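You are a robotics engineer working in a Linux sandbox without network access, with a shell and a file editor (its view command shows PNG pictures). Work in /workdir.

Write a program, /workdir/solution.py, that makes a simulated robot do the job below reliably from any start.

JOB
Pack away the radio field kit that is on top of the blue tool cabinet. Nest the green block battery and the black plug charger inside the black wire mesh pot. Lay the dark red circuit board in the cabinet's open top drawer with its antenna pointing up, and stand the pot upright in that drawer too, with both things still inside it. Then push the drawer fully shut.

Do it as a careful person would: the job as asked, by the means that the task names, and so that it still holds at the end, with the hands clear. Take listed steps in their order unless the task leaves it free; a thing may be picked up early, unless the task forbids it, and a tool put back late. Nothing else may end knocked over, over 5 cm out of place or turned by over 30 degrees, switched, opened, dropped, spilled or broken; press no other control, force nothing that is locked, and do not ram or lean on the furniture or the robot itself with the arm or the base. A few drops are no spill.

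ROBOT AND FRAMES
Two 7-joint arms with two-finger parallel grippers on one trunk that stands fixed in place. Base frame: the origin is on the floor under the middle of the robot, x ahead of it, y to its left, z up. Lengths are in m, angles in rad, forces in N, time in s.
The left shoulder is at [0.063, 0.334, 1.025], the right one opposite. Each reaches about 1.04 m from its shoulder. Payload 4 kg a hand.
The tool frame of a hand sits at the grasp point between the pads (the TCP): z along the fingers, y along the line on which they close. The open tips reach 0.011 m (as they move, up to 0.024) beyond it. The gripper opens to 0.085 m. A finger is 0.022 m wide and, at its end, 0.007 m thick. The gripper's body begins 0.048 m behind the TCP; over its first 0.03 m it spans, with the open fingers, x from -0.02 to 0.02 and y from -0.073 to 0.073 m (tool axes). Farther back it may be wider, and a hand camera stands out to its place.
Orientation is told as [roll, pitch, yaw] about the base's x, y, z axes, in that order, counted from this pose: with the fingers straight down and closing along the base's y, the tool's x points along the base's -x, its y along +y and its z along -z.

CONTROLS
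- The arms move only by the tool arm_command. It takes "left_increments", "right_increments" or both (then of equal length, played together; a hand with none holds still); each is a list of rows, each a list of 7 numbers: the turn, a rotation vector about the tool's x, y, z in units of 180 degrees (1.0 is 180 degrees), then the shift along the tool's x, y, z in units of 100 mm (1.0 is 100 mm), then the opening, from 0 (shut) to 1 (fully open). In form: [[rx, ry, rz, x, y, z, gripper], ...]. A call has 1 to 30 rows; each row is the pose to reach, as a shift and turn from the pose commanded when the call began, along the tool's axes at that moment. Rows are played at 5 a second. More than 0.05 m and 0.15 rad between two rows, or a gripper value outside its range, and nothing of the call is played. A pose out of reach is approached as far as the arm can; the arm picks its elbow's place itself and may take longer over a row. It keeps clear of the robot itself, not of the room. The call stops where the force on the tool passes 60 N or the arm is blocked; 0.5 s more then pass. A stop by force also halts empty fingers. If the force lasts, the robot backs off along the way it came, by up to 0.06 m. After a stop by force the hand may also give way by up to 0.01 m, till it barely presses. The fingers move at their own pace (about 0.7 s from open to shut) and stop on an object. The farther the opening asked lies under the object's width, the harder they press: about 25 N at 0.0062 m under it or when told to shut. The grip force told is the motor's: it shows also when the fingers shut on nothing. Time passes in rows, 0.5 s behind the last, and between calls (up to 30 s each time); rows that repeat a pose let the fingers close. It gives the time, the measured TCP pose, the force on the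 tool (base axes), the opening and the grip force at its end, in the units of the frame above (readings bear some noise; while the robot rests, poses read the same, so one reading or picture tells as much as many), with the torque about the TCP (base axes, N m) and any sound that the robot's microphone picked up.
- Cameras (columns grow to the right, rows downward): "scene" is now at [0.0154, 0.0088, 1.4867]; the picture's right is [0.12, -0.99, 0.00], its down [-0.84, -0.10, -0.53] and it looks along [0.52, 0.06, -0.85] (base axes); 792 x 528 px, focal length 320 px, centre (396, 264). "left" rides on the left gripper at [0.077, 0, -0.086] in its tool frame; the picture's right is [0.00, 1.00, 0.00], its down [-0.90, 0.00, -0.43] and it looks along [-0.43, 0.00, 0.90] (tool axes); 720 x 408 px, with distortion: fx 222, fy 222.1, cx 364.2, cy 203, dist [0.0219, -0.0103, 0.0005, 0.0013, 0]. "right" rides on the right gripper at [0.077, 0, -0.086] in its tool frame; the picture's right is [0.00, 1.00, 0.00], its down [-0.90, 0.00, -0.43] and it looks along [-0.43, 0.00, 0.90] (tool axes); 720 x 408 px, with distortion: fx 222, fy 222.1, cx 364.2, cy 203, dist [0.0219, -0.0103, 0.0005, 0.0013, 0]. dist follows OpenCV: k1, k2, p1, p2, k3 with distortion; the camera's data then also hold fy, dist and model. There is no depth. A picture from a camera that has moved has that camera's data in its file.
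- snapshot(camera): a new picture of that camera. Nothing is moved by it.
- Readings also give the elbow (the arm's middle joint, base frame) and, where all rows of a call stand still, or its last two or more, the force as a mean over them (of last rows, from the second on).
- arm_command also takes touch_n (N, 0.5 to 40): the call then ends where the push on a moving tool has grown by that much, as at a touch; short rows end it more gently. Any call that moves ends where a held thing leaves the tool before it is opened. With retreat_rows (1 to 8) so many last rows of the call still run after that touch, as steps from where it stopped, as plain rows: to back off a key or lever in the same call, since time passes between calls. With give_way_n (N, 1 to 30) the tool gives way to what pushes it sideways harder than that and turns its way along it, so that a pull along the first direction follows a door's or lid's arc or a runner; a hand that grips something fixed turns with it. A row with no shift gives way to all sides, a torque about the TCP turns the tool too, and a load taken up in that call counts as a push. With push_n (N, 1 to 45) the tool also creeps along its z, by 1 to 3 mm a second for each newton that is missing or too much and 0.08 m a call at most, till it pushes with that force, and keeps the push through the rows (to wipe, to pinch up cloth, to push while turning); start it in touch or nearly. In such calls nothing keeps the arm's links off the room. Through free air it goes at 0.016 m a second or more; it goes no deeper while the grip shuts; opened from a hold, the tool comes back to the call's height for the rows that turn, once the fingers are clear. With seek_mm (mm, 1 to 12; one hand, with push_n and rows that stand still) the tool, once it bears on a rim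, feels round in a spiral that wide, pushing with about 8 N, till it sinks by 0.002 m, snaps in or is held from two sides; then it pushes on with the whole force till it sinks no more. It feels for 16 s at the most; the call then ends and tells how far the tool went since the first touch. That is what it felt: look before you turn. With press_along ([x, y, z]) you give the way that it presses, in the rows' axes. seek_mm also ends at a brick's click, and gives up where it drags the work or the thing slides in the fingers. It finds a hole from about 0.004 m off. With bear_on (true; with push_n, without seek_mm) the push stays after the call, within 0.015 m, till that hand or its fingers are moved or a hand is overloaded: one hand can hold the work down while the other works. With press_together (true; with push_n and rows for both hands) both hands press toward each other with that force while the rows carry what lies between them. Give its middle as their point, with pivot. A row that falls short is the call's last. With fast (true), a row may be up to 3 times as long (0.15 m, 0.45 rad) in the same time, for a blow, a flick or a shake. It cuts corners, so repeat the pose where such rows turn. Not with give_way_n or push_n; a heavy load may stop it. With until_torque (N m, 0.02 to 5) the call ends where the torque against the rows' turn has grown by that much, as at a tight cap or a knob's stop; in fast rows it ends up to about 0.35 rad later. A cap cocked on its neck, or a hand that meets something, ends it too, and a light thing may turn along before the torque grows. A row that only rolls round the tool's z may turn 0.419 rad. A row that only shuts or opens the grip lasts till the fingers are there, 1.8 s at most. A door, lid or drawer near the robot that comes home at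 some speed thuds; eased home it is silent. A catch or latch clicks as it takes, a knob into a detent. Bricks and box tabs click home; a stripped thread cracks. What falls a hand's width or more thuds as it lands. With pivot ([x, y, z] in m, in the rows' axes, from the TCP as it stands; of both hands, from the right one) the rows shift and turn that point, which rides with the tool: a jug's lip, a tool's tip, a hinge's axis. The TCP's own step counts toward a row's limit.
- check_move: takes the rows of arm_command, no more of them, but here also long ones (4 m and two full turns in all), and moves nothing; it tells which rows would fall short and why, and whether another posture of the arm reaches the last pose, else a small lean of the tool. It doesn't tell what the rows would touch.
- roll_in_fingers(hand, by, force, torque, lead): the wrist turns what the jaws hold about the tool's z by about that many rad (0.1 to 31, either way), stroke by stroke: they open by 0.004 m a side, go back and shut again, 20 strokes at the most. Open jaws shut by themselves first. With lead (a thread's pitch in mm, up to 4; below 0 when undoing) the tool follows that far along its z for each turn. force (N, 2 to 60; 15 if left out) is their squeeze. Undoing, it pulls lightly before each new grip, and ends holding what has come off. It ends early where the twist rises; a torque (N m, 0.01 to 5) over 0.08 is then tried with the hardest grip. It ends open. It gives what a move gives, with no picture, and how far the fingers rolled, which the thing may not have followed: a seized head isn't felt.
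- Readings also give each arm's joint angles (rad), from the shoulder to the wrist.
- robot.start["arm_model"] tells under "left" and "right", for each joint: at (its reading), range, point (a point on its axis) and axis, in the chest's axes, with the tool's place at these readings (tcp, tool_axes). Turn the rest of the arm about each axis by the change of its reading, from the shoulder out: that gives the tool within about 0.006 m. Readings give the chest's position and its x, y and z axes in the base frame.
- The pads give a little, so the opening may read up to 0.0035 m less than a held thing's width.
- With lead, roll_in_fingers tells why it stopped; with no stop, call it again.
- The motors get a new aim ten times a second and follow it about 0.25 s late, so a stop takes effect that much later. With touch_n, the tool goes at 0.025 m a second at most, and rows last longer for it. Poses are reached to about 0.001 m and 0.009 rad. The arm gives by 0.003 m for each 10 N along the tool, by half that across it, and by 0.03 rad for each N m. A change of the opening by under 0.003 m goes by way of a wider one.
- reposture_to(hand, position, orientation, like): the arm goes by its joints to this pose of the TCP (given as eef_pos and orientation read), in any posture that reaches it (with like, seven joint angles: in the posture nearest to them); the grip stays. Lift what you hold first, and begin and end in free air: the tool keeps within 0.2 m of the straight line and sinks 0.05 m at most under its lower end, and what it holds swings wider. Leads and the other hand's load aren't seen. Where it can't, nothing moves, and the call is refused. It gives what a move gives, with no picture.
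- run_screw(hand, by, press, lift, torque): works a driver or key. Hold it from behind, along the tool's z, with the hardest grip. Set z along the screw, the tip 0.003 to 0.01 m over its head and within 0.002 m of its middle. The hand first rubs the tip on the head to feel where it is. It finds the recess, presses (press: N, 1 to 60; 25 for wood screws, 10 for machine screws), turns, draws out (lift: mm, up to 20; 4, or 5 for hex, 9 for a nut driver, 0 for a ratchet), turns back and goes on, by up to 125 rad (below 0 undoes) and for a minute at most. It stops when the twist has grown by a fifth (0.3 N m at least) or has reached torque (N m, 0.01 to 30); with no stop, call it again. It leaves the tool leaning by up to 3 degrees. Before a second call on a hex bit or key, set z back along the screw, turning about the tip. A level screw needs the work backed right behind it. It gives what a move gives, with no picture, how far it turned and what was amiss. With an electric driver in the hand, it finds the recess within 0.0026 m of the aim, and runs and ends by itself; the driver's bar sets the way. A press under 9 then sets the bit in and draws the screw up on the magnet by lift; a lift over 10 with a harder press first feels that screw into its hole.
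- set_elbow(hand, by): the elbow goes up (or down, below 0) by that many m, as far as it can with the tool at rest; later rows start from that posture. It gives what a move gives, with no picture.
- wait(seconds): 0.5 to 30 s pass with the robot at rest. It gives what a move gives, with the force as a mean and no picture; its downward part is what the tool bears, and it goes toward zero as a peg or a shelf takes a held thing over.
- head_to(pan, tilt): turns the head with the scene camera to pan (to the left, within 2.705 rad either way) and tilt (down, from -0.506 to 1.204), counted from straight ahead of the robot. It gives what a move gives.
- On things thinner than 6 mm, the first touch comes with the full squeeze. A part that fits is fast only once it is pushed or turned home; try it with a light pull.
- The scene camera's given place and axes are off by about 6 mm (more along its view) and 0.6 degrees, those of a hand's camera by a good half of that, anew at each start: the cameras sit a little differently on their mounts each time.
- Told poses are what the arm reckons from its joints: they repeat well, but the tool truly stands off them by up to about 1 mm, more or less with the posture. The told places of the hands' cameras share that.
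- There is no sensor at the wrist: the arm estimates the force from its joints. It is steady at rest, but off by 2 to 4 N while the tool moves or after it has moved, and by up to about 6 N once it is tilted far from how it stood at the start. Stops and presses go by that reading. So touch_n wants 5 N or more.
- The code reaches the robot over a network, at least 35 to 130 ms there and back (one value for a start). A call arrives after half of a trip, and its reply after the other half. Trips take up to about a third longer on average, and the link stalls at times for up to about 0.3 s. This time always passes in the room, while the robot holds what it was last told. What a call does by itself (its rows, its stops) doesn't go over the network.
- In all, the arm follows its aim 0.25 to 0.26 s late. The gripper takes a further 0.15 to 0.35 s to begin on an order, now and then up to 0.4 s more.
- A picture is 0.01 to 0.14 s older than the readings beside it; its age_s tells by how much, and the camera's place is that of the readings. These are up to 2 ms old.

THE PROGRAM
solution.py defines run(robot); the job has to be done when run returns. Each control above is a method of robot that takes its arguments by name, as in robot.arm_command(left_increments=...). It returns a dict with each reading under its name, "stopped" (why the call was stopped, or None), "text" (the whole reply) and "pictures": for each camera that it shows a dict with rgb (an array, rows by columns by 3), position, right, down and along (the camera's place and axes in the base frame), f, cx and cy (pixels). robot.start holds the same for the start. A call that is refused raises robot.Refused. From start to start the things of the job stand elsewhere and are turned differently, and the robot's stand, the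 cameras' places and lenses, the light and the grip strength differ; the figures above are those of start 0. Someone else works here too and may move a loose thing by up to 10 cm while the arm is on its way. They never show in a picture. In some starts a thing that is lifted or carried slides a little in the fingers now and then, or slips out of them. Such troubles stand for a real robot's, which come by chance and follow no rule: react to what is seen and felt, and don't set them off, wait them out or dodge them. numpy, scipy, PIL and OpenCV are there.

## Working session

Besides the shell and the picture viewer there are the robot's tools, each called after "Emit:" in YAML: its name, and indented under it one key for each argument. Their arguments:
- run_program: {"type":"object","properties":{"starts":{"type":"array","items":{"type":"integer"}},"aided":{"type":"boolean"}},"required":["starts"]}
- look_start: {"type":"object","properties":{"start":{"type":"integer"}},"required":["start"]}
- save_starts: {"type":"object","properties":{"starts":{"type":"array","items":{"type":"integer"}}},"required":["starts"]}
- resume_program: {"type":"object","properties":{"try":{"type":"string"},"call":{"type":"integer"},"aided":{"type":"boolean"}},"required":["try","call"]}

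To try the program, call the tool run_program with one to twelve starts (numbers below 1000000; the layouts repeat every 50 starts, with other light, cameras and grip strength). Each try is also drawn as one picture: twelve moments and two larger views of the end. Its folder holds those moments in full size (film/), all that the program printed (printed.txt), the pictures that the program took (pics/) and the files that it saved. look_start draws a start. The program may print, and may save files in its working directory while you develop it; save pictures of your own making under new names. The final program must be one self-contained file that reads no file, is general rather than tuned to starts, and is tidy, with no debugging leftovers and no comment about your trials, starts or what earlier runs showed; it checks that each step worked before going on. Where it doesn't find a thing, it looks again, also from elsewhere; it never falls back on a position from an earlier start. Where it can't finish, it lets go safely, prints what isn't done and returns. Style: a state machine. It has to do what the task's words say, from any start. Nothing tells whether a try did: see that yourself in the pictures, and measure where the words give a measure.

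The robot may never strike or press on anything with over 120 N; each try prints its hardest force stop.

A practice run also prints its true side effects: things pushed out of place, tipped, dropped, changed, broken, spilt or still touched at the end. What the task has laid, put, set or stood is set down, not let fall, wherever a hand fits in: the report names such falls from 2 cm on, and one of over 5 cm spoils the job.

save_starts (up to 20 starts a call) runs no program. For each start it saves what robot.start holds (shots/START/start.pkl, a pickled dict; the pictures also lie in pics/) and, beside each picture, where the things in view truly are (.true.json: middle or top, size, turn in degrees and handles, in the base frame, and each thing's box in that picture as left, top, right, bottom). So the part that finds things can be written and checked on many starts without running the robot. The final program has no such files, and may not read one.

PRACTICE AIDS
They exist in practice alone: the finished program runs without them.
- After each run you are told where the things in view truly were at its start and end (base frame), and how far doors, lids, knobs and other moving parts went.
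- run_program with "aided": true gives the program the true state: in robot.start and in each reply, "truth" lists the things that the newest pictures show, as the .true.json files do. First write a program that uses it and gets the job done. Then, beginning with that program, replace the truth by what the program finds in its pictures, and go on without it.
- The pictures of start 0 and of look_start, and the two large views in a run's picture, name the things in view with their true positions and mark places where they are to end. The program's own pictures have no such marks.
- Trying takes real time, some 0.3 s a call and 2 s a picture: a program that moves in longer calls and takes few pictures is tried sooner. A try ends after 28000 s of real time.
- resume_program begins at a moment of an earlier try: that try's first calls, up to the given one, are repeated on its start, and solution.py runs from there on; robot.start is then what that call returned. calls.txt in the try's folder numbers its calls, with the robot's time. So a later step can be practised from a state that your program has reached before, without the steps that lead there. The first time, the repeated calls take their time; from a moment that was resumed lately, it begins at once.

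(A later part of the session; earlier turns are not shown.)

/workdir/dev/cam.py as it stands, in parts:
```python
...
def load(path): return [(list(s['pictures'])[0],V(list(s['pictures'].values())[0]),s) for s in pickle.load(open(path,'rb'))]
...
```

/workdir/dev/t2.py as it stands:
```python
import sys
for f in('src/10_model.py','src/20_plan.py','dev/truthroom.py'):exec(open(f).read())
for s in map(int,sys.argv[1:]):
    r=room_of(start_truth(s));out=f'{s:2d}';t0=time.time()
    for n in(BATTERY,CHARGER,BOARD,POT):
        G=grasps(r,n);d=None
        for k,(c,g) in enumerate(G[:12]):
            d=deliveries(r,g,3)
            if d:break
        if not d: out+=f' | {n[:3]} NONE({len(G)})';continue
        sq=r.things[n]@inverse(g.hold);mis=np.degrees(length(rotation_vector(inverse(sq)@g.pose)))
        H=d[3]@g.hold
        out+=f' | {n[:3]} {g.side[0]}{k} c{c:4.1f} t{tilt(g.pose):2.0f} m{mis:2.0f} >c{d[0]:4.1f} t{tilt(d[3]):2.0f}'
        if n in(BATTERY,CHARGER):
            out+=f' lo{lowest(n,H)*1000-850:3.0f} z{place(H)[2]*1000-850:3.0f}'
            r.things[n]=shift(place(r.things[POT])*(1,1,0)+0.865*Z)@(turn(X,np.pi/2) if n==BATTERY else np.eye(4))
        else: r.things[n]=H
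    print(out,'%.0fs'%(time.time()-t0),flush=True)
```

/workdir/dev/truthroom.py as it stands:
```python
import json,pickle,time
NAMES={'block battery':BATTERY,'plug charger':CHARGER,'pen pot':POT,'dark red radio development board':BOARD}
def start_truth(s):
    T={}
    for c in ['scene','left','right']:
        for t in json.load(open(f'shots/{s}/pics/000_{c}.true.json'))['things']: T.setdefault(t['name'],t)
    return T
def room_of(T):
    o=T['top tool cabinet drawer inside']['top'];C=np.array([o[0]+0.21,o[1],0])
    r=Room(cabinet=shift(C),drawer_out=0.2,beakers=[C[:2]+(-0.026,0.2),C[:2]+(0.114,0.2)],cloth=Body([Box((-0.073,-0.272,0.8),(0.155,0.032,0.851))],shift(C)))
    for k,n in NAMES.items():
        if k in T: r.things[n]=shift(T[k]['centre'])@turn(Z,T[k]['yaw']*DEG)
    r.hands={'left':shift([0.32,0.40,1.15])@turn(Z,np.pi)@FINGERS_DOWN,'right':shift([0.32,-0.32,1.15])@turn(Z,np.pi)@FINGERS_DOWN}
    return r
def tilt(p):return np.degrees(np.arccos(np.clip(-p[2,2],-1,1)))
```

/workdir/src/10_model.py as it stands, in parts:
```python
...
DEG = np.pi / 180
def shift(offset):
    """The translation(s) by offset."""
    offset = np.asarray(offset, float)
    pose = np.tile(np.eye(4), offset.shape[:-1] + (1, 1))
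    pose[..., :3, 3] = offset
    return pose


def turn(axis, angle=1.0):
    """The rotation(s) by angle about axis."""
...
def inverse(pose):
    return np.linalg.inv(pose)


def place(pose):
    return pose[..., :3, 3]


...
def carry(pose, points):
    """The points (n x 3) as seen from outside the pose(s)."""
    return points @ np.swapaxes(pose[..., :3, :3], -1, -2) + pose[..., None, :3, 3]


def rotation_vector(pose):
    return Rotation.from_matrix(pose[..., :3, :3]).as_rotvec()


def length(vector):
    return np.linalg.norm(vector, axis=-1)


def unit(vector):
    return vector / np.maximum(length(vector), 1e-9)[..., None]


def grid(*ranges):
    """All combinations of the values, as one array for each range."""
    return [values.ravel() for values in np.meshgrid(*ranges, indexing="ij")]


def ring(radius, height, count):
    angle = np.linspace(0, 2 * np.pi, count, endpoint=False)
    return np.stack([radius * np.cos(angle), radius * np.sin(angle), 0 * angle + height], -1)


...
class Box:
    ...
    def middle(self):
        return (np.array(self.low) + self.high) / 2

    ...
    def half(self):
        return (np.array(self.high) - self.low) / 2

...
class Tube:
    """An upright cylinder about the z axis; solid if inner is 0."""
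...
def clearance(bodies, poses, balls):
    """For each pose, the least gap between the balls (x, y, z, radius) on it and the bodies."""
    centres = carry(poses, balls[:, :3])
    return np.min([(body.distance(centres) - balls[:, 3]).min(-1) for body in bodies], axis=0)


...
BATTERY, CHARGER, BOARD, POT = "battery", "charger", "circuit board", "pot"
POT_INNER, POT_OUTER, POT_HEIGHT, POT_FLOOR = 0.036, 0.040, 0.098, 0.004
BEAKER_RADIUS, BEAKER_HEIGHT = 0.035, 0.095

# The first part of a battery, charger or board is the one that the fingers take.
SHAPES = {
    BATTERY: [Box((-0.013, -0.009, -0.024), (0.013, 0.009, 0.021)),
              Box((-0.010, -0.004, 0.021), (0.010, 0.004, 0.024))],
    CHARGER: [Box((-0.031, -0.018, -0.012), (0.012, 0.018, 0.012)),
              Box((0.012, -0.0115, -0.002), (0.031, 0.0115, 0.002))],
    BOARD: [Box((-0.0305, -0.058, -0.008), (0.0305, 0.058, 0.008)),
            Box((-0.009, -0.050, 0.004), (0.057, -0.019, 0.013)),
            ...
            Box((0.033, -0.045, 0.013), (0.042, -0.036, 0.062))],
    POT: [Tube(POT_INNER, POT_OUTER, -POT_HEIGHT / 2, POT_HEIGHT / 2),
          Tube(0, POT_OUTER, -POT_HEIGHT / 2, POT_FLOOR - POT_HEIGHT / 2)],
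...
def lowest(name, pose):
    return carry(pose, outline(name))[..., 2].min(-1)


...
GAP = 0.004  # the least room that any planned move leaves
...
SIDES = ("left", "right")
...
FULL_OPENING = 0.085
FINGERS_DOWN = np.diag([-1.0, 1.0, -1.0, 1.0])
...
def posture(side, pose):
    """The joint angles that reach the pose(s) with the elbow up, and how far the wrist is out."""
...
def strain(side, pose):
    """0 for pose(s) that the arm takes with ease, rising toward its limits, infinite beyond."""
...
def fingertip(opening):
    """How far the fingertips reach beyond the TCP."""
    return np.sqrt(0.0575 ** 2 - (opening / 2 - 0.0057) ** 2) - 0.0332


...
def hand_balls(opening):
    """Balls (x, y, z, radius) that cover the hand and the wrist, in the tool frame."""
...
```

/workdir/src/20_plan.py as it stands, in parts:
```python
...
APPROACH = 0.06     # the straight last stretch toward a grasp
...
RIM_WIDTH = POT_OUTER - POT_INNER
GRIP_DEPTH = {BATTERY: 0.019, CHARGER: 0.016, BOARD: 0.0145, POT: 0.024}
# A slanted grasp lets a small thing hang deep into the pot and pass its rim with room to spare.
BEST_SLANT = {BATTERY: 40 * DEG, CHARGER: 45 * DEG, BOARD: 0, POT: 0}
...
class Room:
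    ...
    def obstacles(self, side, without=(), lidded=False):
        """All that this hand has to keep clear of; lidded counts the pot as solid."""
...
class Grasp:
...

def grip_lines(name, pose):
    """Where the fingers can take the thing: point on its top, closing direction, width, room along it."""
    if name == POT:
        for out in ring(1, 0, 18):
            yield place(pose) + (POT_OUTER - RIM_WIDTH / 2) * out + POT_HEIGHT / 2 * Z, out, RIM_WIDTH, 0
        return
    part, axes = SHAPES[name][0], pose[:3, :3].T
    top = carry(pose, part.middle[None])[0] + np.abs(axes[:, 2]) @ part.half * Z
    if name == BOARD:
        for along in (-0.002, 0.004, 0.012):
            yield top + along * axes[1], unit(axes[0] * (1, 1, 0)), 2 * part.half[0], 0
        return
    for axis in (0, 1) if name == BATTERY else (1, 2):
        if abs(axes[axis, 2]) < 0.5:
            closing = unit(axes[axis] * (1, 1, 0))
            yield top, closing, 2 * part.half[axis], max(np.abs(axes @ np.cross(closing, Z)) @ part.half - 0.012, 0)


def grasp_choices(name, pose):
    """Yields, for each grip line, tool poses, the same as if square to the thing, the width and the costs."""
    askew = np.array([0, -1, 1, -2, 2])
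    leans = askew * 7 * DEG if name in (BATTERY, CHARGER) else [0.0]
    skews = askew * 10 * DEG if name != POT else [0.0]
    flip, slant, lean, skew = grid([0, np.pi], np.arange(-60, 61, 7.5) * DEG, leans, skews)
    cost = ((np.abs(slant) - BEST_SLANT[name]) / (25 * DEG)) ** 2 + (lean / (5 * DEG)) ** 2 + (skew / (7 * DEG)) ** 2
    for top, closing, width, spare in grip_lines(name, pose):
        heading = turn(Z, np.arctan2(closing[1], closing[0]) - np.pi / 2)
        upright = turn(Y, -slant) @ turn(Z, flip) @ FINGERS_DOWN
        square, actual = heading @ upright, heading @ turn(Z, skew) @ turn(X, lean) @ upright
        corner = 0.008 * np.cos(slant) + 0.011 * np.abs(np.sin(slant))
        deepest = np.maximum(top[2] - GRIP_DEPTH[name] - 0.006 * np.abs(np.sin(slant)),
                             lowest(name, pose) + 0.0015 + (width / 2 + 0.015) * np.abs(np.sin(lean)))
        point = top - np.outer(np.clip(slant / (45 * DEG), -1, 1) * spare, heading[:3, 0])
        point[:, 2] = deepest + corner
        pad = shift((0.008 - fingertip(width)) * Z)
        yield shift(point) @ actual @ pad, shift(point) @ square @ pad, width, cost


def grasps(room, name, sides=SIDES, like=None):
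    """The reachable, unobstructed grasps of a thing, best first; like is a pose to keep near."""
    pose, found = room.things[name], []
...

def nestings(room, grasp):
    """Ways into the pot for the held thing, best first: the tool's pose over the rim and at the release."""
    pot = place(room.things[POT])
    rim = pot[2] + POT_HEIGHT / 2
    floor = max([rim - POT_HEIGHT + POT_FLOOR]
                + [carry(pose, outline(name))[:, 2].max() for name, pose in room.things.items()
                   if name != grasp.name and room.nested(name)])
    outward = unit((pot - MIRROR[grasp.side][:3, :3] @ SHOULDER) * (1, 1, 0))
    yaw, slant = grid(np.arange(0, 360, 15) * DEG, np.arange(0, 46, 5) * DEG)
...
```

```bash
cd /workdir && python3 -c "
import json
for s in (26,):
  d=json.load(open(f'shots/{s}/pics/000_scene.true.json'))
  for t in d['things']: print(t)
"; ls v | head -80; cat dev/base.py dev/cam.py dev/lip.py
```

```text
{'name': 'block battery', 'centre': [0.681, -0.108, 0.874], 'size': [0.026, 0.018, 0.048], 'yaw': -66.0, 'tilt': 0, 'foot_top_z': [0.85, 0.898], 'box': [439, 181, 453, 201]}
{'name': 'pen pot', 'centre': [0.758, -0.115, 0.899], 'size': [0.08, 0.08, 0.098], 'yaw': -87.0, 'tilt': 0, 'foot_top_z': [0.85, 0.948], 'box': [430, 135, 468, 187]}
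{'name': 'plug charger', 'centre': [0.854, 0.025, 0.862], 'size': [0.062, 0.036, 0.024], 'yaw': 29.0, 'tilt': 0, 'foot_top_z': [0.85, 0.874], 'box': [389, 142, 404, 161]}
{'name': 'dark red radio development board', 'centre': [0.689, -0.33, 0.858], 'size': [0.061, 0.116, 0.016], 'yaw': -2.0, 'tilt': 0, 'foot_top_z': [0.85, 0.865], 'box': [512, 185, 561, 204]}
{'name': 'top tool cabinet drawer inside', 'top': [0.666, -0.09, 0.706], 'size': [0.58, 0.402], 'yaw': -90.0}
{'name': 'top tool cabinet drawer', 'centre': [0.569, -0.09, 0.741], 'handles': [[0.413, -0.09, 0.802]], 'moves': 'slides', 'axis': [-1.0, 0.0, 0.0], 'now': 0.2, 'shut_open': [0.0, 0.375], 'box': [303, 215, 583, 313]}
a.png
bat.png
brd.png
chg.png
m0.png
m16.png
m24.png
m32.png
m8.png
o1.txt
o2.txt
pot.png
sc.png
import numpy as np, cv2, pickle, time
from scipy.spatial.transform import Rotation as Rot
DOWN=np.diag([-1.,1.,-1.])
def rot(roll=0,pitch=0,yaw=0): return Rot.from_euler('xyz',[roll,pitch,yaw]).as_matrix()@DOWN
def tool(yaw,tilt=0):
    return Rot.from_euler('z',yaw).as_matrix()@Rot.from_euler('y',tilt).as_matrix()@DOWN
class Arm:
    def __init__(s,robot,side,st):
        s.r=robot;s.side=side;s.st=st;s.g=1.0
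    @property
    def p(s): return np.array(s.st['last'][s.side+'_eef_pos'])
    @property
    def R(s): return rot(*s.st['last'][s.side+'_orientation'])
    @property
    def q(s): return np.array(s.st['last'][s.side+'_joint angles'])
    def rows(s,p,R,g,step=0.04,turn=0.13):
        d=s.R.T@(np.asarray(p)-s.p); w=Rot.from_matrix(s.R.T@R).as_rotvec()
        n=int(max(1,np.ceil(np.linalg.norm(d)/step),np.ceil(np.linalg.norm(w)/turn)))
        return [[*(w*k/n/np.pi),*(d*k/n*10),g] for k in range(1,n+1)]
    def go(s,p,R=None,g=None,step=0.04,**kw):
        R=s.R if R is None else R
        if g is not None: s.g=g
        for _ in range(6):
            rows=s.rows(p,R,s.g,step)
            r=s.r.arm_command(**{s.side+'_increments':rows[:30]},**kw); s.st['last']=r
            if r['stopped'] or len(rows)<=30: break
        if r['stopped']: print('stopped',r['stopped'][:70])
        return r
    def grip(s,g,n=4):
        s.g=g
        r=s.r.arm_command(**{s.side+'_increments':[[0,0,0,0,0,0,g]]*n}); s.st['last']=r
        return r
def truth(r): return {t['name']:t for t in r.get('truth',[])}
SH=np.array([0.06,0.33,1.025]); L1,L2,L3=0.4208,0.3143,0.3097
def ik(side,p,R,swivel=0.0):
    m=np.array([1,1 if side=='left' else -1,1.])
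    p=np.asarray(p)*m; x=R[:,0]*m; z=R[:,2]*m
    w=p-L3*z-SH; d=np.linalg.norm(w)
    if d>L1+L2-0.003: return None
    u=w/d; a=(L1**2-L2**2+d*d)/(2*d); h=np.sqrt(L1**2-a*a)
    up=np.array([0,0,1.])-u[2]*u; up/=np.linalg.norm(up)
    e=a*u+h*(np.cos(swivel)*up+np.sin(swivel)*np.cross(u,up))
    a1=e/L1; a2=(w-e)/L2
    n4=np.cross(a1,a2); n4/=np.linalg.norm(n4)
    n2=np.cross([0,0,1.],a1); n2/=np.linalg.norm(n2)
    if n2@n4<0: n2=-n2
    n6=np.cross(a2,z); n6/=np.linalg.norm(n6)
    ang=lambda a,b,ax: np.arctan2(np.cross(a,b)@ax,a@b)
    Z=np.array([0,0,1.])
    return np.array([ang(np.array([0,1.,0]),n2,-Z),ang(Z,a1,n2),ang(n2,n4,a1),ang(a1,a2,n4),ang(n4,n6,a2),ang(a2,z,n6),ang(np.cross(z,n6),x,z)])
def rpy(R): return Rot.from_matrix(R@DOWN).as_euler('xyz')
def post(A,p,R,sw=0.0):
    q=ik(A.side,p,R,sw); t0=A.st['last']['clock']
    r=A.r.reposture_to(hand=A.side,position=[float(v) for v in p],orientation=[float(v) for v in rpy(R)],like=[float(v) for v in q]); A.st['last']=r
    print('post',A.side,np.round(q,2),np.round(A.q,2),r['stopped'],'dt',round(r['clock']-t0,1),'err',np.round((A.p-p)*1000,1),r[A.side+'_elbow'])
    return r
import numpy as np,cv2,pickle
from scipy.spatial.transform import Rotation as Rot
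from scipy.ndimage import map_coordinates
from scipy.optimize import least_squares
class V:
    def __init__(s,p):
        s.rgb=p['rgb'];s.p0=np.array(p['position']);s.R0=np.array([p['right'],p['down'],p['along']]).T
        s.f=np.array([p['f'],p.get('fy',p['f'])]);s.c=np.array([p['cx'],p['cy']]);s.d=np.array(p.get('dist',np.zeros(5)));s.set(np.zeros(6))
    def set(s,e): s.p=s.p0+s.R0@e[:3]; s.R=s.R0@Rot.from_rotvec(e[3:]).as_matrix()
    def proj(s,P):
        Q=(np.asarray(P)-s.p)@s.R; z=np.maximum(Q[...,2],1e-3);x=Q[...,0]/z;y=Q[...,1]/z;r=np.minimum(x*x+y*y,4)
        k1,k2,p1,p2,k3=s.d;g=1+k1*r+k2*r*r
        return np.stack([x*g+2*p1*x*y+p2*(r+2*x*x),y*g+p1*(r+2*y*y)+2*p2*x*y],-1)*s.f+s.c
    def ray(s,uv):
        K=np.array([[s.f[0],0,s.c[0]],[0,s.f[1],s.c[1]],[0,0,1]])
        n=cv2.undistortPoints(np.array(uv,float).reshape(-1,1,2),K,s.d).reshape(-1,2)
        return np.c_[n,np.ones(len(n))]@s.R.T
    def at(s,uv,z):
        d=s.ray(uv);return s.p+d*((z-s.p[2])/d[:,2])[:,None]
def load(path): return [(list(s['pictures'])[0],V(list(s['pictures'].values())[0]),s) for s in pickle.load(open(path,'rb'))]
def ortho(v,x0,x1,y0,y1,z,res):
    X,Y=np.meshgrid(np.arange(x1,x0,-res),np.arange(y1,y0,-res),indexing='ij')
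    uv=v.proj(np.stack([X,Y,np.full_like(X,z)],-1)).astype(np.float32)
    return cv2.remap(v.rgb,uv[...,0],uv[...,1],cv2.INTER_CUBIC)
exec(open('dev/cam.py').read())
S=load('runs/004_start0/shots.pkl')+load('runs/005_start0/shots.pkl')+load('runs/007_start0/shots.pkl')
def lines(v,g):
    cx,cy,hx,hy,h,w=g; out=[]
    for ax,half,oh in((0,hx,hy),(1,hy,hx)):
        for sg in(-1,1):
            c=np.array([cx,cy]); rel=(v.p0[ax]-(0.72,0.01)[ax])*sg; H0=(0.22,0.32)[ax]
            for off,z,pol,ok in((half,0.85 if rel<H0 else 0.85+h,1,True),(half+w,0.85+h,-1,rel<H0-0.02)):
                if not ok: continue
                t=np.linspace(-0.95,0.95,60)*oh
                P=np.zeros((60,3));P[:,ax]=c[ax]+sg*off;P[:,1-ax]=c[1-ax]+t;P[:,2]=z
                n=np.zeros(3);n[ax]=sg*pol; tt=np.zeros(3);tt[1-ax]=1
                out.append((P,n,tt))
    return [np.concatenate([o[0] for o in out]),np.concatenate([np.tile(o[1],(60,1)) for o in out]),np.concatenate([np.tile(o[2],(60,1)) for o in out])]
def find(v,g,rng):
    P,n,t=lines(v,g);uv=v.proj(P);T=v.proj(P+t*0.001)-uv;N=T[:,::-1]*[1,-1];N/=np.linalg.norm(N,axis=1)[:,None]+1e-9
    N*=np.sign((N*(v.proj(P+n*0.001)-uv)).sum(1))[:,None]
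    im=cv2.GaussianBlur(v.rgb[...,2].astype(np.float32)-v.rgb[...,0],(0,0),0.7)
    s=np.arange(-rng,rng+.01,0.25);Q=uv[:,None]+s[None,:,None]*N[:,None]
    pr=map_coordinates(im,[Q[...,1],Q[...,0]],order=3,cval=0);d=pr[:,4:]-pr[:,:-4];k=d.argmax(1)
    H,W=im.shape
    ok=(d.max(1)>8)&(k>0)&(k<d.shape[1]-1)&(uv[:,0]>12)&(uv[:,0]<W-12)&(uv[:,1]>12)&(uv[:,1]<H-12)&((P-v.p)@v.R[:,2]>0.05)
    return ok,uv+s[k+2][:,None]*N,N
Vs=[v for c,v,s in S if c=='left']
for mode in('free','pp'):
  x=np.r_[np.zeros(6),0.72,0.01,0.22,0.32,0.012,0.01,0,0]
  c0=Vs[0].c.copy()
  for rng in(6,4,2.5,2):
    def st(x):
        for v in Vs:v.set(x[:6]);v.c=c0+x[12:14]*1000*(mode=='pp')
    st(x);O=[find(v,x[6:12],rng) for v in Vs]
    def res(x):
        st(x);return np.concatenate([((v.proj(lines(v,x[6:12])[0])-o[1])*o[2]).sum(1)[o[0]] for v,o in zip(Vs,O)])
    r=least_squares(res,x,loss='soft_l1',f_scale=0.4,x_scale=0.002);x=r.x
  print(len(r.fun),np.round(x*1000,1),np.median(abs(r.fun)))
np.save('dev/cal0.npy',x)
```

View /workdir/v/brd.png

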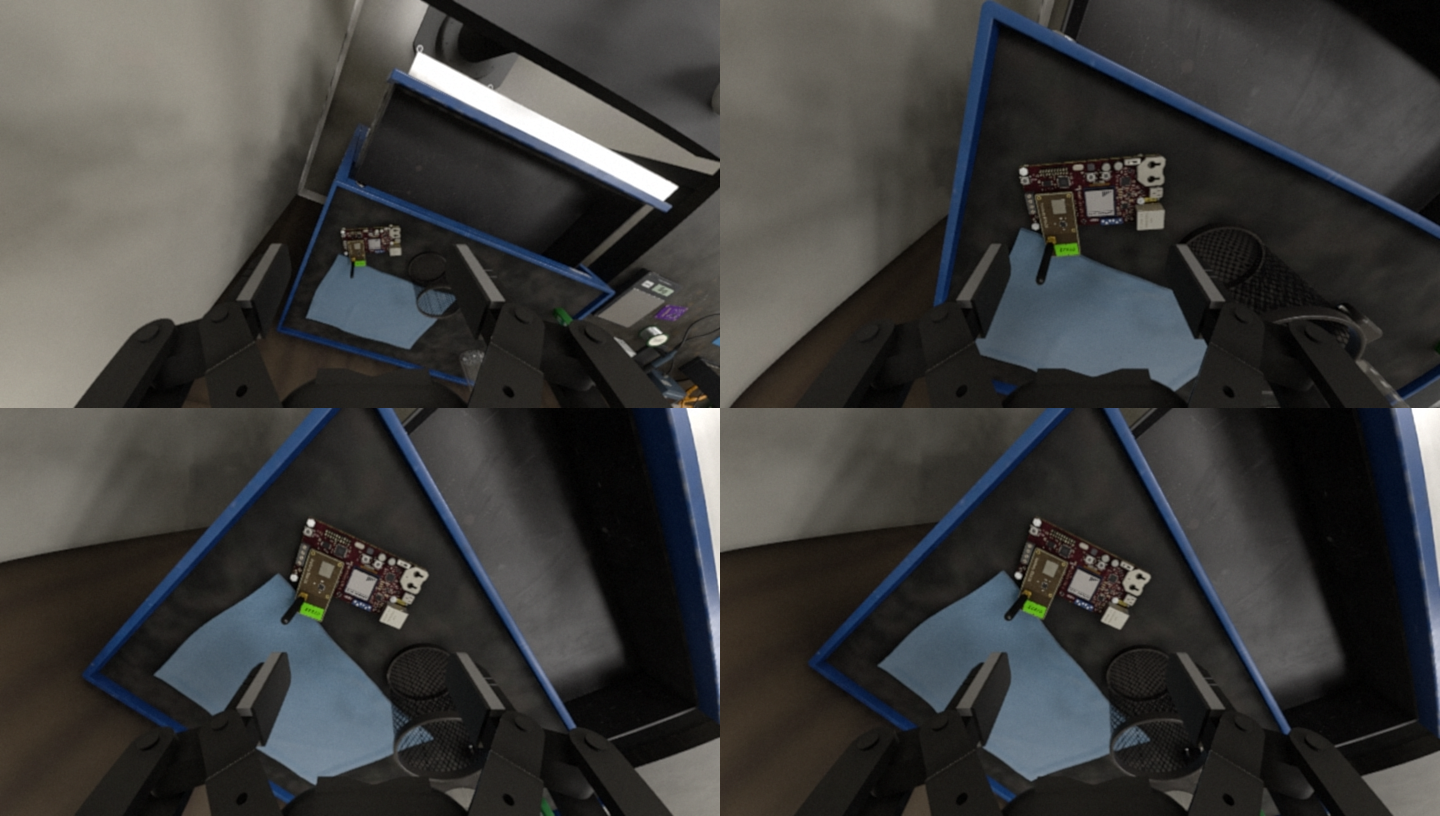

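```bash
cd /workdir && cat > src/40_arm.py <<'EOF'


# ---------------------------------------------------------------------------- moving

FREE, LOADED, SLOW = (0.030, 0.11), (0.018, 0.07), (0.006, 0.03)  # m and rad for each row
TOUCH = 7.0  # N


class Trouble(Exception):
    """A step has not worked out; the state machine takes stock and goes on from there."""


def paced(poses, pace):
    """The path after its first pose, cut into rows of at most that length and turn."""
    steps = np.maximum(length(np.diff(place(poses), axis=0)) / pace[0],
                       length(rotation_vector(inverse(poses[:-1]) @ poses[1:])) / pace[1])
    passed = np.r_[0, np.cumsum(steps + 1e-6)]
    marks = np.linspace(0, passed[-1], int(passed[-1]) + 2)[1:]
    index = np.clip(np.searchsorted(passed, marks) - 1, 0, len(steps) - 1)
    share = (marks - passed[index]) / (steps[index] + 1e-6)
    first, last = poses[index], poses[index + 1]
    return (shift(share[:, None] * (place(last) - place(first))) @ first
            @ turn(rotation_vector(inverse(first) @ last), share))


class Link:
    """The robot and its latest readings."""

    def __init__(self, robot):
        self.robot, self.readings = robot, robot.start

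    def call(self, control, **arguments):
        try:
            reply = getattr(self.robot, control)(**arguments)
        except self.robot.Refused as refusal:
            raise Trouble(f"{control} was refused: {refusal}") from refusal
        self.readings = {**self.readings, **reply}
        return reply


class Arm:
    def __init__(self, link, side):
        self.link, self.side, self.opening = link, side, FULL_OPENING

    def reading(self, name):
        return np.array(self.link.readings[f"{self.side}_{name}"])

    @property
    def pose(self):
        roll, pitch, yaw = self.reading("orientation")
        return shift(self.reading("eef_pos")) @ turn(Z, yaw) @ turn(Y, pitch) @ turn(X, roll) @ FINGERS_DOWN

    @property
    def width(self):
        return float(self.reading("grip_width"))

    def play(self, poses, **options):
        """One call through these poses; returns why it stopped, if it did."""
        steps = inverse(self.pose) @ poses
        rows = np.c_[rotation_vector(steps) / np.pi, place(steps) * 10, np.full(len(steps), self.opening / FULL_OPENING)]
        return self.link.call("arm_command", **{f"{self.side}_increments": rows.tolist()}, **options)["stopped"]

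    def grip(self, opening):
        self.opening = float(np.clip(opening, 0, FULL_OPENING))
        self.play(np.array([self.pose] * 3))

    def move(self, poses, pace, **options):
        """Goes on from here through the poses; returns why it stopped, if it did."""
        rows = paced(np.concatenate([[self.pose], poses]), pace)
        for part in np.array_split(rows, int(np.ceil(len(rows) / 28))):
            stopped = self.play(part, **options)
            if stopped:
                return stopped
        return None

    def feel(self, pose, force=TOUCH):
        """Goes slowly straight to the pose, or until something is touched; returns the distance left."""
        self.move([pose], SLOW, touch_n=force)
        return length(place(pose) - place(self.pose))

    def reposture(self, pose):
        """Goes to the pose by the joints, and there holds the elbow up."""
        angles = Rotation.from_matrix((pose @ FINGERS_DOWN)[:3, :3]).as_euler("xyz")
        reply = self.link.call("reposture_to", hand=self.side, position=place(pose).tolist(),
                               orientation=angles.tolist(), like=posture(self.side, pose)[0].tolist())
        if reply["stopped"]:
            raise Trouble(f"the {self.side} arm was stopped: {reply['stopped']}")
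EOF
cat > dev/e4.py <<'EOF'

def run(robot):
    import pickle
    L=Link(robot);A=Arm(L,'right');B=Arm(L,'left')
    T={t['name']:t for t in robot.start['truth']}
    b=T['dark red radio development board'];P=shift(b['centre'])@turn(Z,b['yaw']*DEG)
    def tr():
        r=robot.snapshot(camera='right');T={t['name']:t for t in r['truth']}
        for k in T:
            if 'radio' in k or 'anten' in k:print('   ',k[:12],T[k]['centre'],T[k]['yaw'],T[k]['tilt'])
    def at(x,y,ztip,w,yaw):
        p=carry(P,np.array([[x,y,0]]))[0];p[2]=ztip+fingertip(w)
        return shift(p)@turn(Z,b['yaw']*DEG+yaw)@FINGERS_DOWN
    A.reposture(at(0,0.004,1.0,0.06,np.pi/2))
    for y in(0.004,0.046):
        A.grip(0.082)
        A.move([at(0,y,0.89,0.06,np.pi/2)],FREE)
        for z in(0.864,0.862,0.860,0.858,0.856,0.854):
            d=A.feel(at(0,y,z,0.06,np.pi/2));A.grip(0.052);print(y,z,'left',round(d,4),'w',A.width,A.reading('gripper_force'),A.reading('eef_pos'));A.grip(0.082)
        A.move([at(0,y,0.89,0.06,np.pi/2)],FREE)
    tr()
    A.move([at(0,0.004,0.89,0.06,np.pi/2)],FREE)
    A.feel(at(0,0.004,0.8535,0.06,np.pi/2));A.grip(0);print(A.width)
    print(A.move([at(0,0.004,0.90,0.06,np.pi/2)],SLOW),A.width,A.reading('ft_force'));tr()
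    print(A.move([at(0,0.004,0.90,0.06,np.pi/2+0.7),at(0,0.004,0.90,0.06,np.pi/2)],FREE),A.width);tr()
    print(A.feel(at(0,0.004,0.850,0.06,np.pi/2)));A.grip(0.075);A.move([at(0,0.004,0.93,0.06,np.pi/2)],FREE);tr()
    # jack
    A.grip(0.036);A.move([at(0.019,0.046,0.93,0.02,np.pi),at(0.019,0.046,0.885,0.02,np.pi)],FREE)
    print(A.feel(at(0.019,0.046,0.862,0.02,np.pi)));A.grip(0);print('jack',A.width)
    print(A.move([at(0.019,0.046,0.885,0.02,np.pi)],SLOW),A.width);tr()
    print(A.feel(at(0.019,0.046,0.861,0.02,np.pi)));A.grip(0.036);A.move([at(0.019,0.046,0.94,0.02,np.pi)],FREE);tr()
    # module
    A.grip(0.05);A.move([at(0.045,-0.0345,0.94,0.03,np.pi),at(0.045,-0.0345,0.885,0.03,np.pi)],FREE)
    print(A.feel(at(0.045,-0.0345,0.862,0.03,np.pi)));A.grip(0);print('module',A.width)
    print(A.move([at(0.045,-0.0345,0.885,0.03,np.pi)],SLOW),A.width);tr()
    print(A.feel(at(0.045,-0.0345,0.861,0.03,np.pi)));A.grip(0.05);A.move([at(0.045,-0.0345,0.95,0.03,np.pi)],FREE);tr()
EOF
cat src/10_model.py src/40_arm.py dev/e4.py > solution.py
```

```text
(no output)
```

Emit:
run_program:
  starts: [0]
  aided: true

```text
start 0: the program ran to its end; ended at 124 s after 75 calls; force stops 0; side effects: none; picture: runs/008_start0/film.png
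truly, at the start (base frame, m): block battery middle [0.601, 0.283, 0.874], turned 36.0 degrees; pen pot middle [0.606, -0.065, 0.899], turned -93.0 degrees; plug charger middle [0.617, 0.105, 0.862], turned -104.0 degrees; dark red radio development board middle [0.59, -0.206, 0.858], turned 28.0 degrees; top tool cabinet drawer inside top [0.516, 0.01, 0.706], turned -90.0 degrees; top tool cabinet drawer middle [0.419, 0.01, 0.741], slid to 0.2 (shut 0.0, open 0.375); stub antenna middle [0.642, -0.224, 0.896], turned 28.0 degrees; radio module middle [0.627, -0.222, 0.867], turned 28.0 degrees; blue dust cloth middle [0.771, -0.112, 0.853], its own corners [[0.655, 0.042, 0.855], [0.653, -0.255, 0.854], [0.877, -0.262, 0.855], [0.879, 0.035, 0.853]], 100% lying open
truly, at the end (base frame, m): block battery middle [0.601, 0.283, 0.874], turned 36.0 degrees; pen pot middle [0.606, -0.065, 0.899], turned -93.0 degrees; plug charger middle [0.617, 0.105, 0.862], turned -104.0 degrees; dark red radio development board middle [0.592, -0.208, 0.858], turned 27.0 degrees; top tool cabinet drawer inside top [0.516, 0.01, 0.706], turned -90.0 degrees; top tool cabinet drawer middle [0.419, 0.01, 0.741], slid to 0.2 (shut 0.0, open 0.375); stub antenna middle [0.643, -0.226, 0.896], turned 27.0 degrees; radio module middle [0.628, -0.224, 0.867], turned 27.0 degrees; blue dust cloth middle [0.771, -0.112, 0.853], its own corners [[0.655, 0.042, 0.855], [0.653, -0.255, 0.854], [0.877, -0.262, 0.855], [0.879, 0.035, 0.853]], 100% lying open; empty beaker middle [0.7, 0.21, 0.897], turned -90.0 degrees
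truly, parts that move: top tool cabinet drawer slides from 0 (shut) to 375 (open) mm: 200 at the start, 200 to 200 on the way, 200 at the end; BTN0 button slides from 0 (shut) to 1 (open) mm: -0 at the start, -0 to -0 on the way, -0 at the end; development board RESET button slides from 0 (shut) to 1 (open) mm: -0 at the start, -0 to -0 on the way, -0 at the end; BTN1 button slides from 0 (shut) to 1 (open) mm: -0 at the start, -0 to -0 on the way, -0 at the end
0.004 0.864 left 0.0003 w 0.0525 0.2 [ 0.5875 -0.2026  0.884 ]
0.004 0.862 left 0.0001 w 0.0528 0.7 [ 0.5883 -0.2026  0.8821]
0.004 0.86 left 0.0007 w 0.0525 0.1 [ 0.5886 -0.2019  0.8827]
0.004 0.858 left 0.0004 w 0.0525 0.0 [ 0.5894 -0.2018  0.8826]
0.004 0.856 left 0.0007 w 0.0538 6.2 [ 0.59   -0.2024  0.8813]
0.004 0.854 left 0.0069 w 0.0605 24.6 [ 0.5872 -0.2017  0.8694]
0.046 0.864 left 0.0008 w 0.0528 0.0 [ 0.5689 -0.1648  0.8835]
0.046 0.862 left 0.0007 w 0.0518 0.8 [ 0.5686 -0.1648  0.8835]
0.046 0.86 left 0.0028 w 0.0592 24.2 [ 0.5684 -0.1659  0.8778]
0.046 0.858 left 0.0007 w 0.0592 24.9 [ 0.568  -0.1648  0.8775]
0.046 0.856 left 0.0009 w 0.0605 25.0 [ 0.5687 -0.166   0.8749]
0.046 0.854 left 0.0009 w 0.0608 24.0 [ 0.569  -0.1652  0.8735]
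    dark red rad [0.592, -0.209, 0.858] 28.0 0
    radio module [0.629, -0.225, 0.867] 28.0 0
    stub antenna [0.644, -0.227, 0.896] 28.0 0
0.0605
None 0.0605 [ 0.2  1.2 -3.5]
    dark red rad [0.591, -0.209, 0.904] 28.0 0
    radio module [0.628, -0.225, 0.913] 28.0 0
    stub antenna [0.643, -0.227, 0.942] 28.0 0
None 0.0605
    dark red rad [0.592, -0.209, 0.904] 28.0 0
    radio module [0.629, -0.224, 0.913] 28.0 0
    stub antenna [0.644, -0.226, 0.942] 28.0 0
0.0036513774741867002
    dark red rad [0.592, -0.209, 0.858] 28.0 0
    stub antenna [0.644, -0.226, 0.896] 28.0 0
    radio module [0.629, -0.225, 0.867] 28.0 0
0.0006392119523347083
jack 0.0218
None 0.0218
    dark red rad [0.591, -0.208, 0.881] 28.0 1
    radio module [0.628, -0.223, 0.89] 28.0 1
    stub antenna [0.643, -0.225, 0.919] 28.0 1
0.001291097293989289
    dark red rad [0.591, -0.208, 0.858] 27.0 0
    stub antenna [0.643, -0.226, 0.896] 27.0 0
    radio module [0.628, -0.224, 0.867] 27.0 0
0.0005391160928075615
module 0.0317
None 0.0317
    dark red rad [0.591, -0.209, 0.879] 28.0 0
    stub antenna [0.643, -0.226, 0.918] 28.0 0
    radio module [0.628, -0.225, 0.889] 28.0 0
0.001377662283193784
    dark red rad [0.592, -0.208, 0.858] 27.0 0
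    stub antenna [0.643, -0.226, 0.896] 27.0 0
    radio module [0.628, -0.224, 0.867] 27.0 0
```

```bash
cd /workdir
python3 - <<'EOF'
import re
s=open('src/10_model.py').read()
old=s[s.index("    BOARD: [Box((-0.0305"):s.index("    POT: [Tube(POT_INNER")]
new='''    BOARD: [Box((-0.0305, -0.058, -0.008), (0.0305, 0.058, -0.0005)),  # the board itself
            Box((0.010, 0.035, -0.001), (0.028, 0.057, 0.014)),        # its network jack
            Box((-0.0305, -0.058, -0.001), (-0.008, 0.058, 0.007)),    # its buttons
            Box((-0.009, -0.050, -0.001), (0.057, -0.019, 0.013)),     # the radio module
            Box((0.033, -0.045, 0.013), (0.042, -0.036, 0.062))],      # the antenna
'''
s=s.replace(old,new)
s=s.replace("# The first part of a battery, charger or board is the one that the fingers take.\n","")
open('src/10_model.py','w').write(s)

s=open('src/20_plan.py').read()
a=s.index("def grip_lines");b=s.index("def nestings")
new='''def grip_lines(name, pose):
    """Yields where the fingers can take the thing.

    Each is a point on its top, the closing direction, the width, how far the pads may go
    along it and below it, and a cost.
    """
    if name == POT:
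        for out in ring(1, 0, 18):
            yield place(pose) + (POT_OUTER - RIM_WIDTH / 2) * out + POT_HEIGHT / 2 * Z, out, RIM_WIDTH, 0, 0.024, 0
        return
    axes = pose[:3, :3].T
    for index, axis, depth, cost in GRIPS[name]:
        part = SHAPES[name][index]
        if abs(axes[axis, 2]) < 0.5:
            top = carry(pose, part.middle[None])[0] + np.abs(axes[:, 2]) @ part.half * Z
            closing = unit(axes[axis] * (1, 1, 0))
            if name == BOARD:
                yield top + (0.004 if index == 0 else 0) * axes[1], closing, 2 * part.half[axis], 0, depth, cost
            else:
                spare = max(np.abs(axes @ np.cross(closing, Z)) @ part.half - 0.012, 0)
                yield top, closing, 2 * part.half[axis], spare, depth, cost


def grasp_choices(name, pose):
    """Tool poses round the thing, the same as if square to it, the widths and the costs."""
    small = name in (BATTERY, CHARGER)
    leans = np.arange(-21, 22, 7) * DEG if small else [0.0]
    skews = np.arange(-40, 41, 10) * DEG if small else [0.0]
    flip, slant, lean, skew = grid([0, np.pi], np.arange(-67.5, 68, 7.5) * DEG, leans, skews)
    cost = ((np.abs(slant) - BEST_SLANT[name]) / (25 * DEG)) ** 2 + (lean / (5 * DEG)) ** 2 + (skew / (7 * DEG)) ** 2
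    choices = []
    for top, closing, width, spare, depth, extra in grip_lines(name, pose):
        heading = turn(Z, np.arctan2(closing[1], closing[0]) - np.pi / 2)
        upright = turn(Y, -slant) @ turn(Z, flip) @ FINGERS_DOWN
        square, actual = heading @ upright, heading @ turn(Z, skew) @ turn(X, lean) @ upright
        corner = 0.008 * np.cos(slant) + 0.011 * np.abs(np.sin(slant))
        deepest = np.maximum(top[2] - depth - (0 if name == BOARD else 0.006 * np.abs(np.sin(slant))),
                             lowest(name, pose) + 0.0015 + (width / 2 + 0.015) * np.abs(np.sin(lean)))
        point = top - np.outer(np.clip(slant / (45 * DEG), -1, 1) * spare, heading[:3, 0])
        point[:, 2] = deepest + corner
        pad = shift((0.008 - fingertip(width)) * Z)
        choices.append((shift(point) @ actual @ pad, shift(point) @ square @ pad, 0 * cost + width, cost + extra))
    return [np.concatenate(column) for column in zip(*choices)]


def grasps(room, name, sides=SIDES, like=None):
    """The reachable, unobstructed grasps of a thing, best first; like is a pose to keep near."""
    pose, found = room.things[name], []
    tools, squares, widths, plain = grasp_choices(name, pose)
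    if like is not None:
        plain = plain + 4 * length(rotation_vector(inverse(like) @ tools))
    for side, width in product(sides, np.unique(widths)):
        cost = plain + strain(side, tools) + strain(side, tools @ shift(-APPROACH * Z))
        order = np.array([i for i in np.argsort(cost) if np.isfinite(cost[i]) and widths[i] == width], int)
        if not len(order):
            continue
        shut = clearance(room.obstacles(side, without=[name]), tools[order], hand_balls(width))
        order, shut = order[shut >= GAP][:150], shut[shut >= GAP][:150]
        if not len(order):
            continue
        way_in = tools[order] @ shift(-np.linspace(0, APPROACH, 5)[:, None, None] * Z)
        for extra, narrowness in ((0.024, 0), (0.016, 0.4), (0.010, 1.5)):
            opening = min(width + extra, FULL_OPENING)
            gap = np.minimum(clearance(room.obstacles(side), way_in, hand_balls(opening)).min(0), shut)
            total = cost[order] + narrowness + (np.maximum(0.008 - gap, 0) / 0.004) ** 2
            found += [(total[k], Grasp(name, side, tools[i], inverse(squares[i]) @ pose, width, opening))
                      for k, i in enumerate(order) if gap[k] >= GAP]
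    return sorted(found, key=lambda entry: entry[0])


'''
s=s[:a]+new+s[b:]
s=s.replace('''GRIP_DEPTH = {BATTERY: 0.019, CHARGER: 0.016, BOARD: 0.0145, POT: 0.024}
''','''# The part that is taken, the thing's axis along which the fingers close, their depth and a cost.
GRIPS = {BATTERY: [(0, 1, 0.019, 0), (0, 0, 0.019, 0)],
         CHARGER: [(0, 1, 0.016, 0), (0, 2, 0.016, 0)],
         BOARD: [(0, 0, 0.0055, 0), (1, 1, 0.010, 2)]}
''')
open('src/20_plan.py','w').write(s)
EOF
sed -i 's/G\[:12\]/G[:40:3]/' dev/t2.py
(python3 dev/t2.py 9 18 22 23 25 32 > v/o1.txt &  python3 dev/t2.py 28 36 19 26 30 3 > v/o2.txt; wait); cat v/o1.txt v/o2.txt
```

```text
 9 | bat NONE(0) | cha l0 c 0.1 t38 m 0 >c10.2 t30 lo 54 z 91 | cir r0 c 2.6 t15 m 0 >c 1.5 t15 | pot r0 c 1.1 t22 m 0 >c 0.6 t23 4s
18 | bat l0 c20.8 t42 m23 >c 3.4 t10 lo 35 z 63 | cha r0 c 0.0 t45 m 0 >c 8.9 t30 lo 52 z 89 | cir r0 c 0.2 t 8 m 0 >c 0.8 t 8 | pot l0 c 0.1 t 8 m 0 >c 0.6 t 8 7s
22 | bat NONE(0) | cha l1 c 2.0 t45 m10 >c 8.9 t20 lo 43 z 79 | cir r0 c 0.4 t15 m 0 >c 1.2 t15 | pot l0 c 0.8 t23 m 0 >c 0.7 t23 10s
23 | bat NONE(0) | cha l0 c 0.0 t45 m 0 >c 9.9 t25 lo 54 z 91 | cir r0 c 2.8 t23 m 0 >c 1.8 t23 | pot r0 c 0.8 t23 m 0 >c 0.7 t23 6s
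25 | bat r0 c23.5 t68 m31 >c 3.3 t15 lo 42 z 64 | cha l0 c 5.8 t60 m12 >c 6.1 t15 lo 39 z 69 | cir r0 c 0.2 t 8 m 0 >c 0.8 t 8 | pot l0 c 0.4 t15 m 0 >c 0.7 t15 6s
32 | bat NONE(0) | cha r0 c 2.1 t23 m 0 >c 8.8 t15 lo 43 z 64 | cir r0 c 0.2 t 7 m 0 >c 0.7 t 7 | pot r0 c 0.1 t 8 m 0 >c 0.6 t 8 7s
28 | bat r0 c 0.0 t45 m 0 >c 3.3 t10 lo 36 z 63 | cha l0 c41.3 t33 m42 >c 7.4 t15 lo 36 z 60 | cir r0 c 0.2 t 8 m 0 >c 1.0 t 8 | pot r0 c 0.1 t 8 m 0 >c 0.6 t 8 7s
36 | bat l0 c 5.4 t31 m12 >c 5.7 t30 lo 50 z 78 | cha l0 c21.3 t38 m31 >c 8.2 t30 lo 44 z 74 | cir r0 c 0.4 t 8 m 0 >c 0.8 t 8 | pot r0 c 0.5 t15 m 0 >c 0.7 t15 6s
19 | bat l0 c 0.3 t30 m 0 >c 4.7 t15 lo 34 z 60 | cha l0 c 0.5 t45 m 0 >c 5.6 t15 lo 32 z 60 | cir r0 c 2.3 t 8 m 0 >c 0.9 t 8 | pot l0 c 0.4 t15 m 0 >c 0.7 t15 8s
26 | bat l0 c 0.0 t38 m 0 >c 6.1 t30 lo 49 z 78 | cha r0 c 0.1 t38 m 0 >c 5.9 t15 lo 37 z 63 | cir r0 c 2.1 t 0 m 0 >c 1.7 t 0 | pot r0 c 0.4 t15 m 0 >c 0.7 t15 9s
30 | bat r0 c 0.2 t30 m 0 >c 4.7 t15 lo 33 z 58 | cha l0 c 0.0 t45 m 0 >c 5.6 t15 lo 32 z 61 | cir r0 c 2.2 t 8 m 0 >c 0.9 t 8 | pot l0 c 0.4 t15 m 0 >c 1.1 t15 8s
 3 | bat l0 c 0.0 t38 m 0 >c 7.8 t40 lo 57 z 84 | cha l0 c 2.1 t23 m 0 >c10.3 t45 lo 62 z 99 | cir r0 c 0.3 t 8 m 0 >c 0.9 t 8 | pot NONE(0) 6s
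```

```bash
cd /workdir && cat > dev/t4.py <<'EOF'
import sys
for f in('src/10_model.py','src/20_plan.py','dev/truthroom.py'):exec(open(f).read())
for s in range(40):
    T=start_truth(s)
    if 'empty beaker' in T and 'beaker of nuts' in T: print(T['empty beaker'],T['beaker of nuts']);break
for s,n in((9,BATTERY),(22,BATTERY),(23,BATTERY),(32,BATTERY),(25,BATTERY),(18,BATTERY),(28,CHARGER),(36,CHARGER),(3,POT)):
  for nopot in(0,1):
    out=f'{s} {n[:3]} nopot{nopot}'
    for rad in(0.035,0.031,0.027):
        BEAKER_RADIUS=rad;BEAKER_HEIGHT=0.095+rad-0.035
        r=room_of(start_truth(s))
        if nopot and n!=POT: del r.things[POT]
        G=grasps(r,n)
        if not G: out+=' | none';continue
        c,g=G[0];sq=r.things[n]@inverse(g.hold);mis=np.degrees(length(rotation_vector(inverse(sq)@g.pose)))
        out+=f' | {len(G)} {g.side[0]} c{c:4.1f} t{tilt(g.pose):2.0f} m{mis:2.0f} w{g.width*1000:.0f} o{g.opening*1000:.0f}'
    print(out,flush=True)
EOF
python3 dev/t4.py
```

```text
9 bat nopot0 | none | none | none
9 bat nopot1 | 732 r c 0.0 t45 m 0 w18 o42 | 732 r c 0.0 t45 m 0 w18 o42 | 732 r c 0.0 t45 m 0 w18 o42
22 bat nopot0 | none | none | none
22 bat nopot1 | 960 l c 0.0 t38 m 0 w18 o42 | 968 l c 0.0 t38 m 0 w18 o42 | 986 l c 0.0 t38 m 0 w18 o42
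23 bat nopot0 | none | 1 r c28.4 t55 m29 w26 o50 | 3 l c26.9 t42 m29 w26 o50
23 bat nopot1 | 22 r c18.2 t68 m24 w18 o42 | 31 r c18.2 t68 m24 w18 o42 | 41 r c18.2 t68 m24 w18 o42
32 bat nopot0 | none | 10 r c11.2 t68 m20 w26 o42 | 31 r c10.5 t68 m20 w26 o50
32 bat nopot1 | none | 12 r c11.2 t68 m20 w26 o42 | 42 r c10.5 t68 m20 w26 o50
25 bat nopot0 | 7 r c23.5 t68 m31 w26 o50 | 11 r c23.5 t68 m31 w26 o50 | 15 r c23.5 t68 m31 w26 o50
25 bat nopot1 | 14 r c23.5 t68 m31 w26 o50 | 18 r c23.5 t68 m31 w26 o50 | 26 r c23.5 t68 m31 w26 o50
18 bat nopot0 | 8 l c20.8 t42 m23 w18 o42 | 14 l c10.7 t40 m17 w18 o42 | 22 l c 4.6 t38 m12 w18 o42
18 bat nopot1 | 8 l c20.8 t42 m23 w18 o42 | 18 l c10.7 t40 m17 w18 o42 | 32 l c 4.6 t38 m12 w18 o42
28 cha nopot0 | 5 l c41.3 t33 m42 w36 o60 | 7 l c41.1 t33 m42 w36 o60 | 10 l c27.6 t40 m33 w36 o60
28 cha nopot1 | 5 l c41.3 t33 m42 w36 o60 | 7 l c41.1 t33 m42 w36 o60 | 10 l c27.6 t40 m33 w36 o60
36 cha nopot0 | 17 l c21.3 t38 m31 w36 o60 | 20 l c21.3 t38 m31 w36 o60 | 28 l c 9.2 t40 m14 w36 o52
36 cha nopot1 | 17 l c21.3 t38 m31 w36 o60 | 20 l c21.3 t38 m31 w36 o60 | 28 l c 9.2 t40 m14 w36 o52
3 pot nopot0 | none | none | none
3 pot nopot1 | none | none | none
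```

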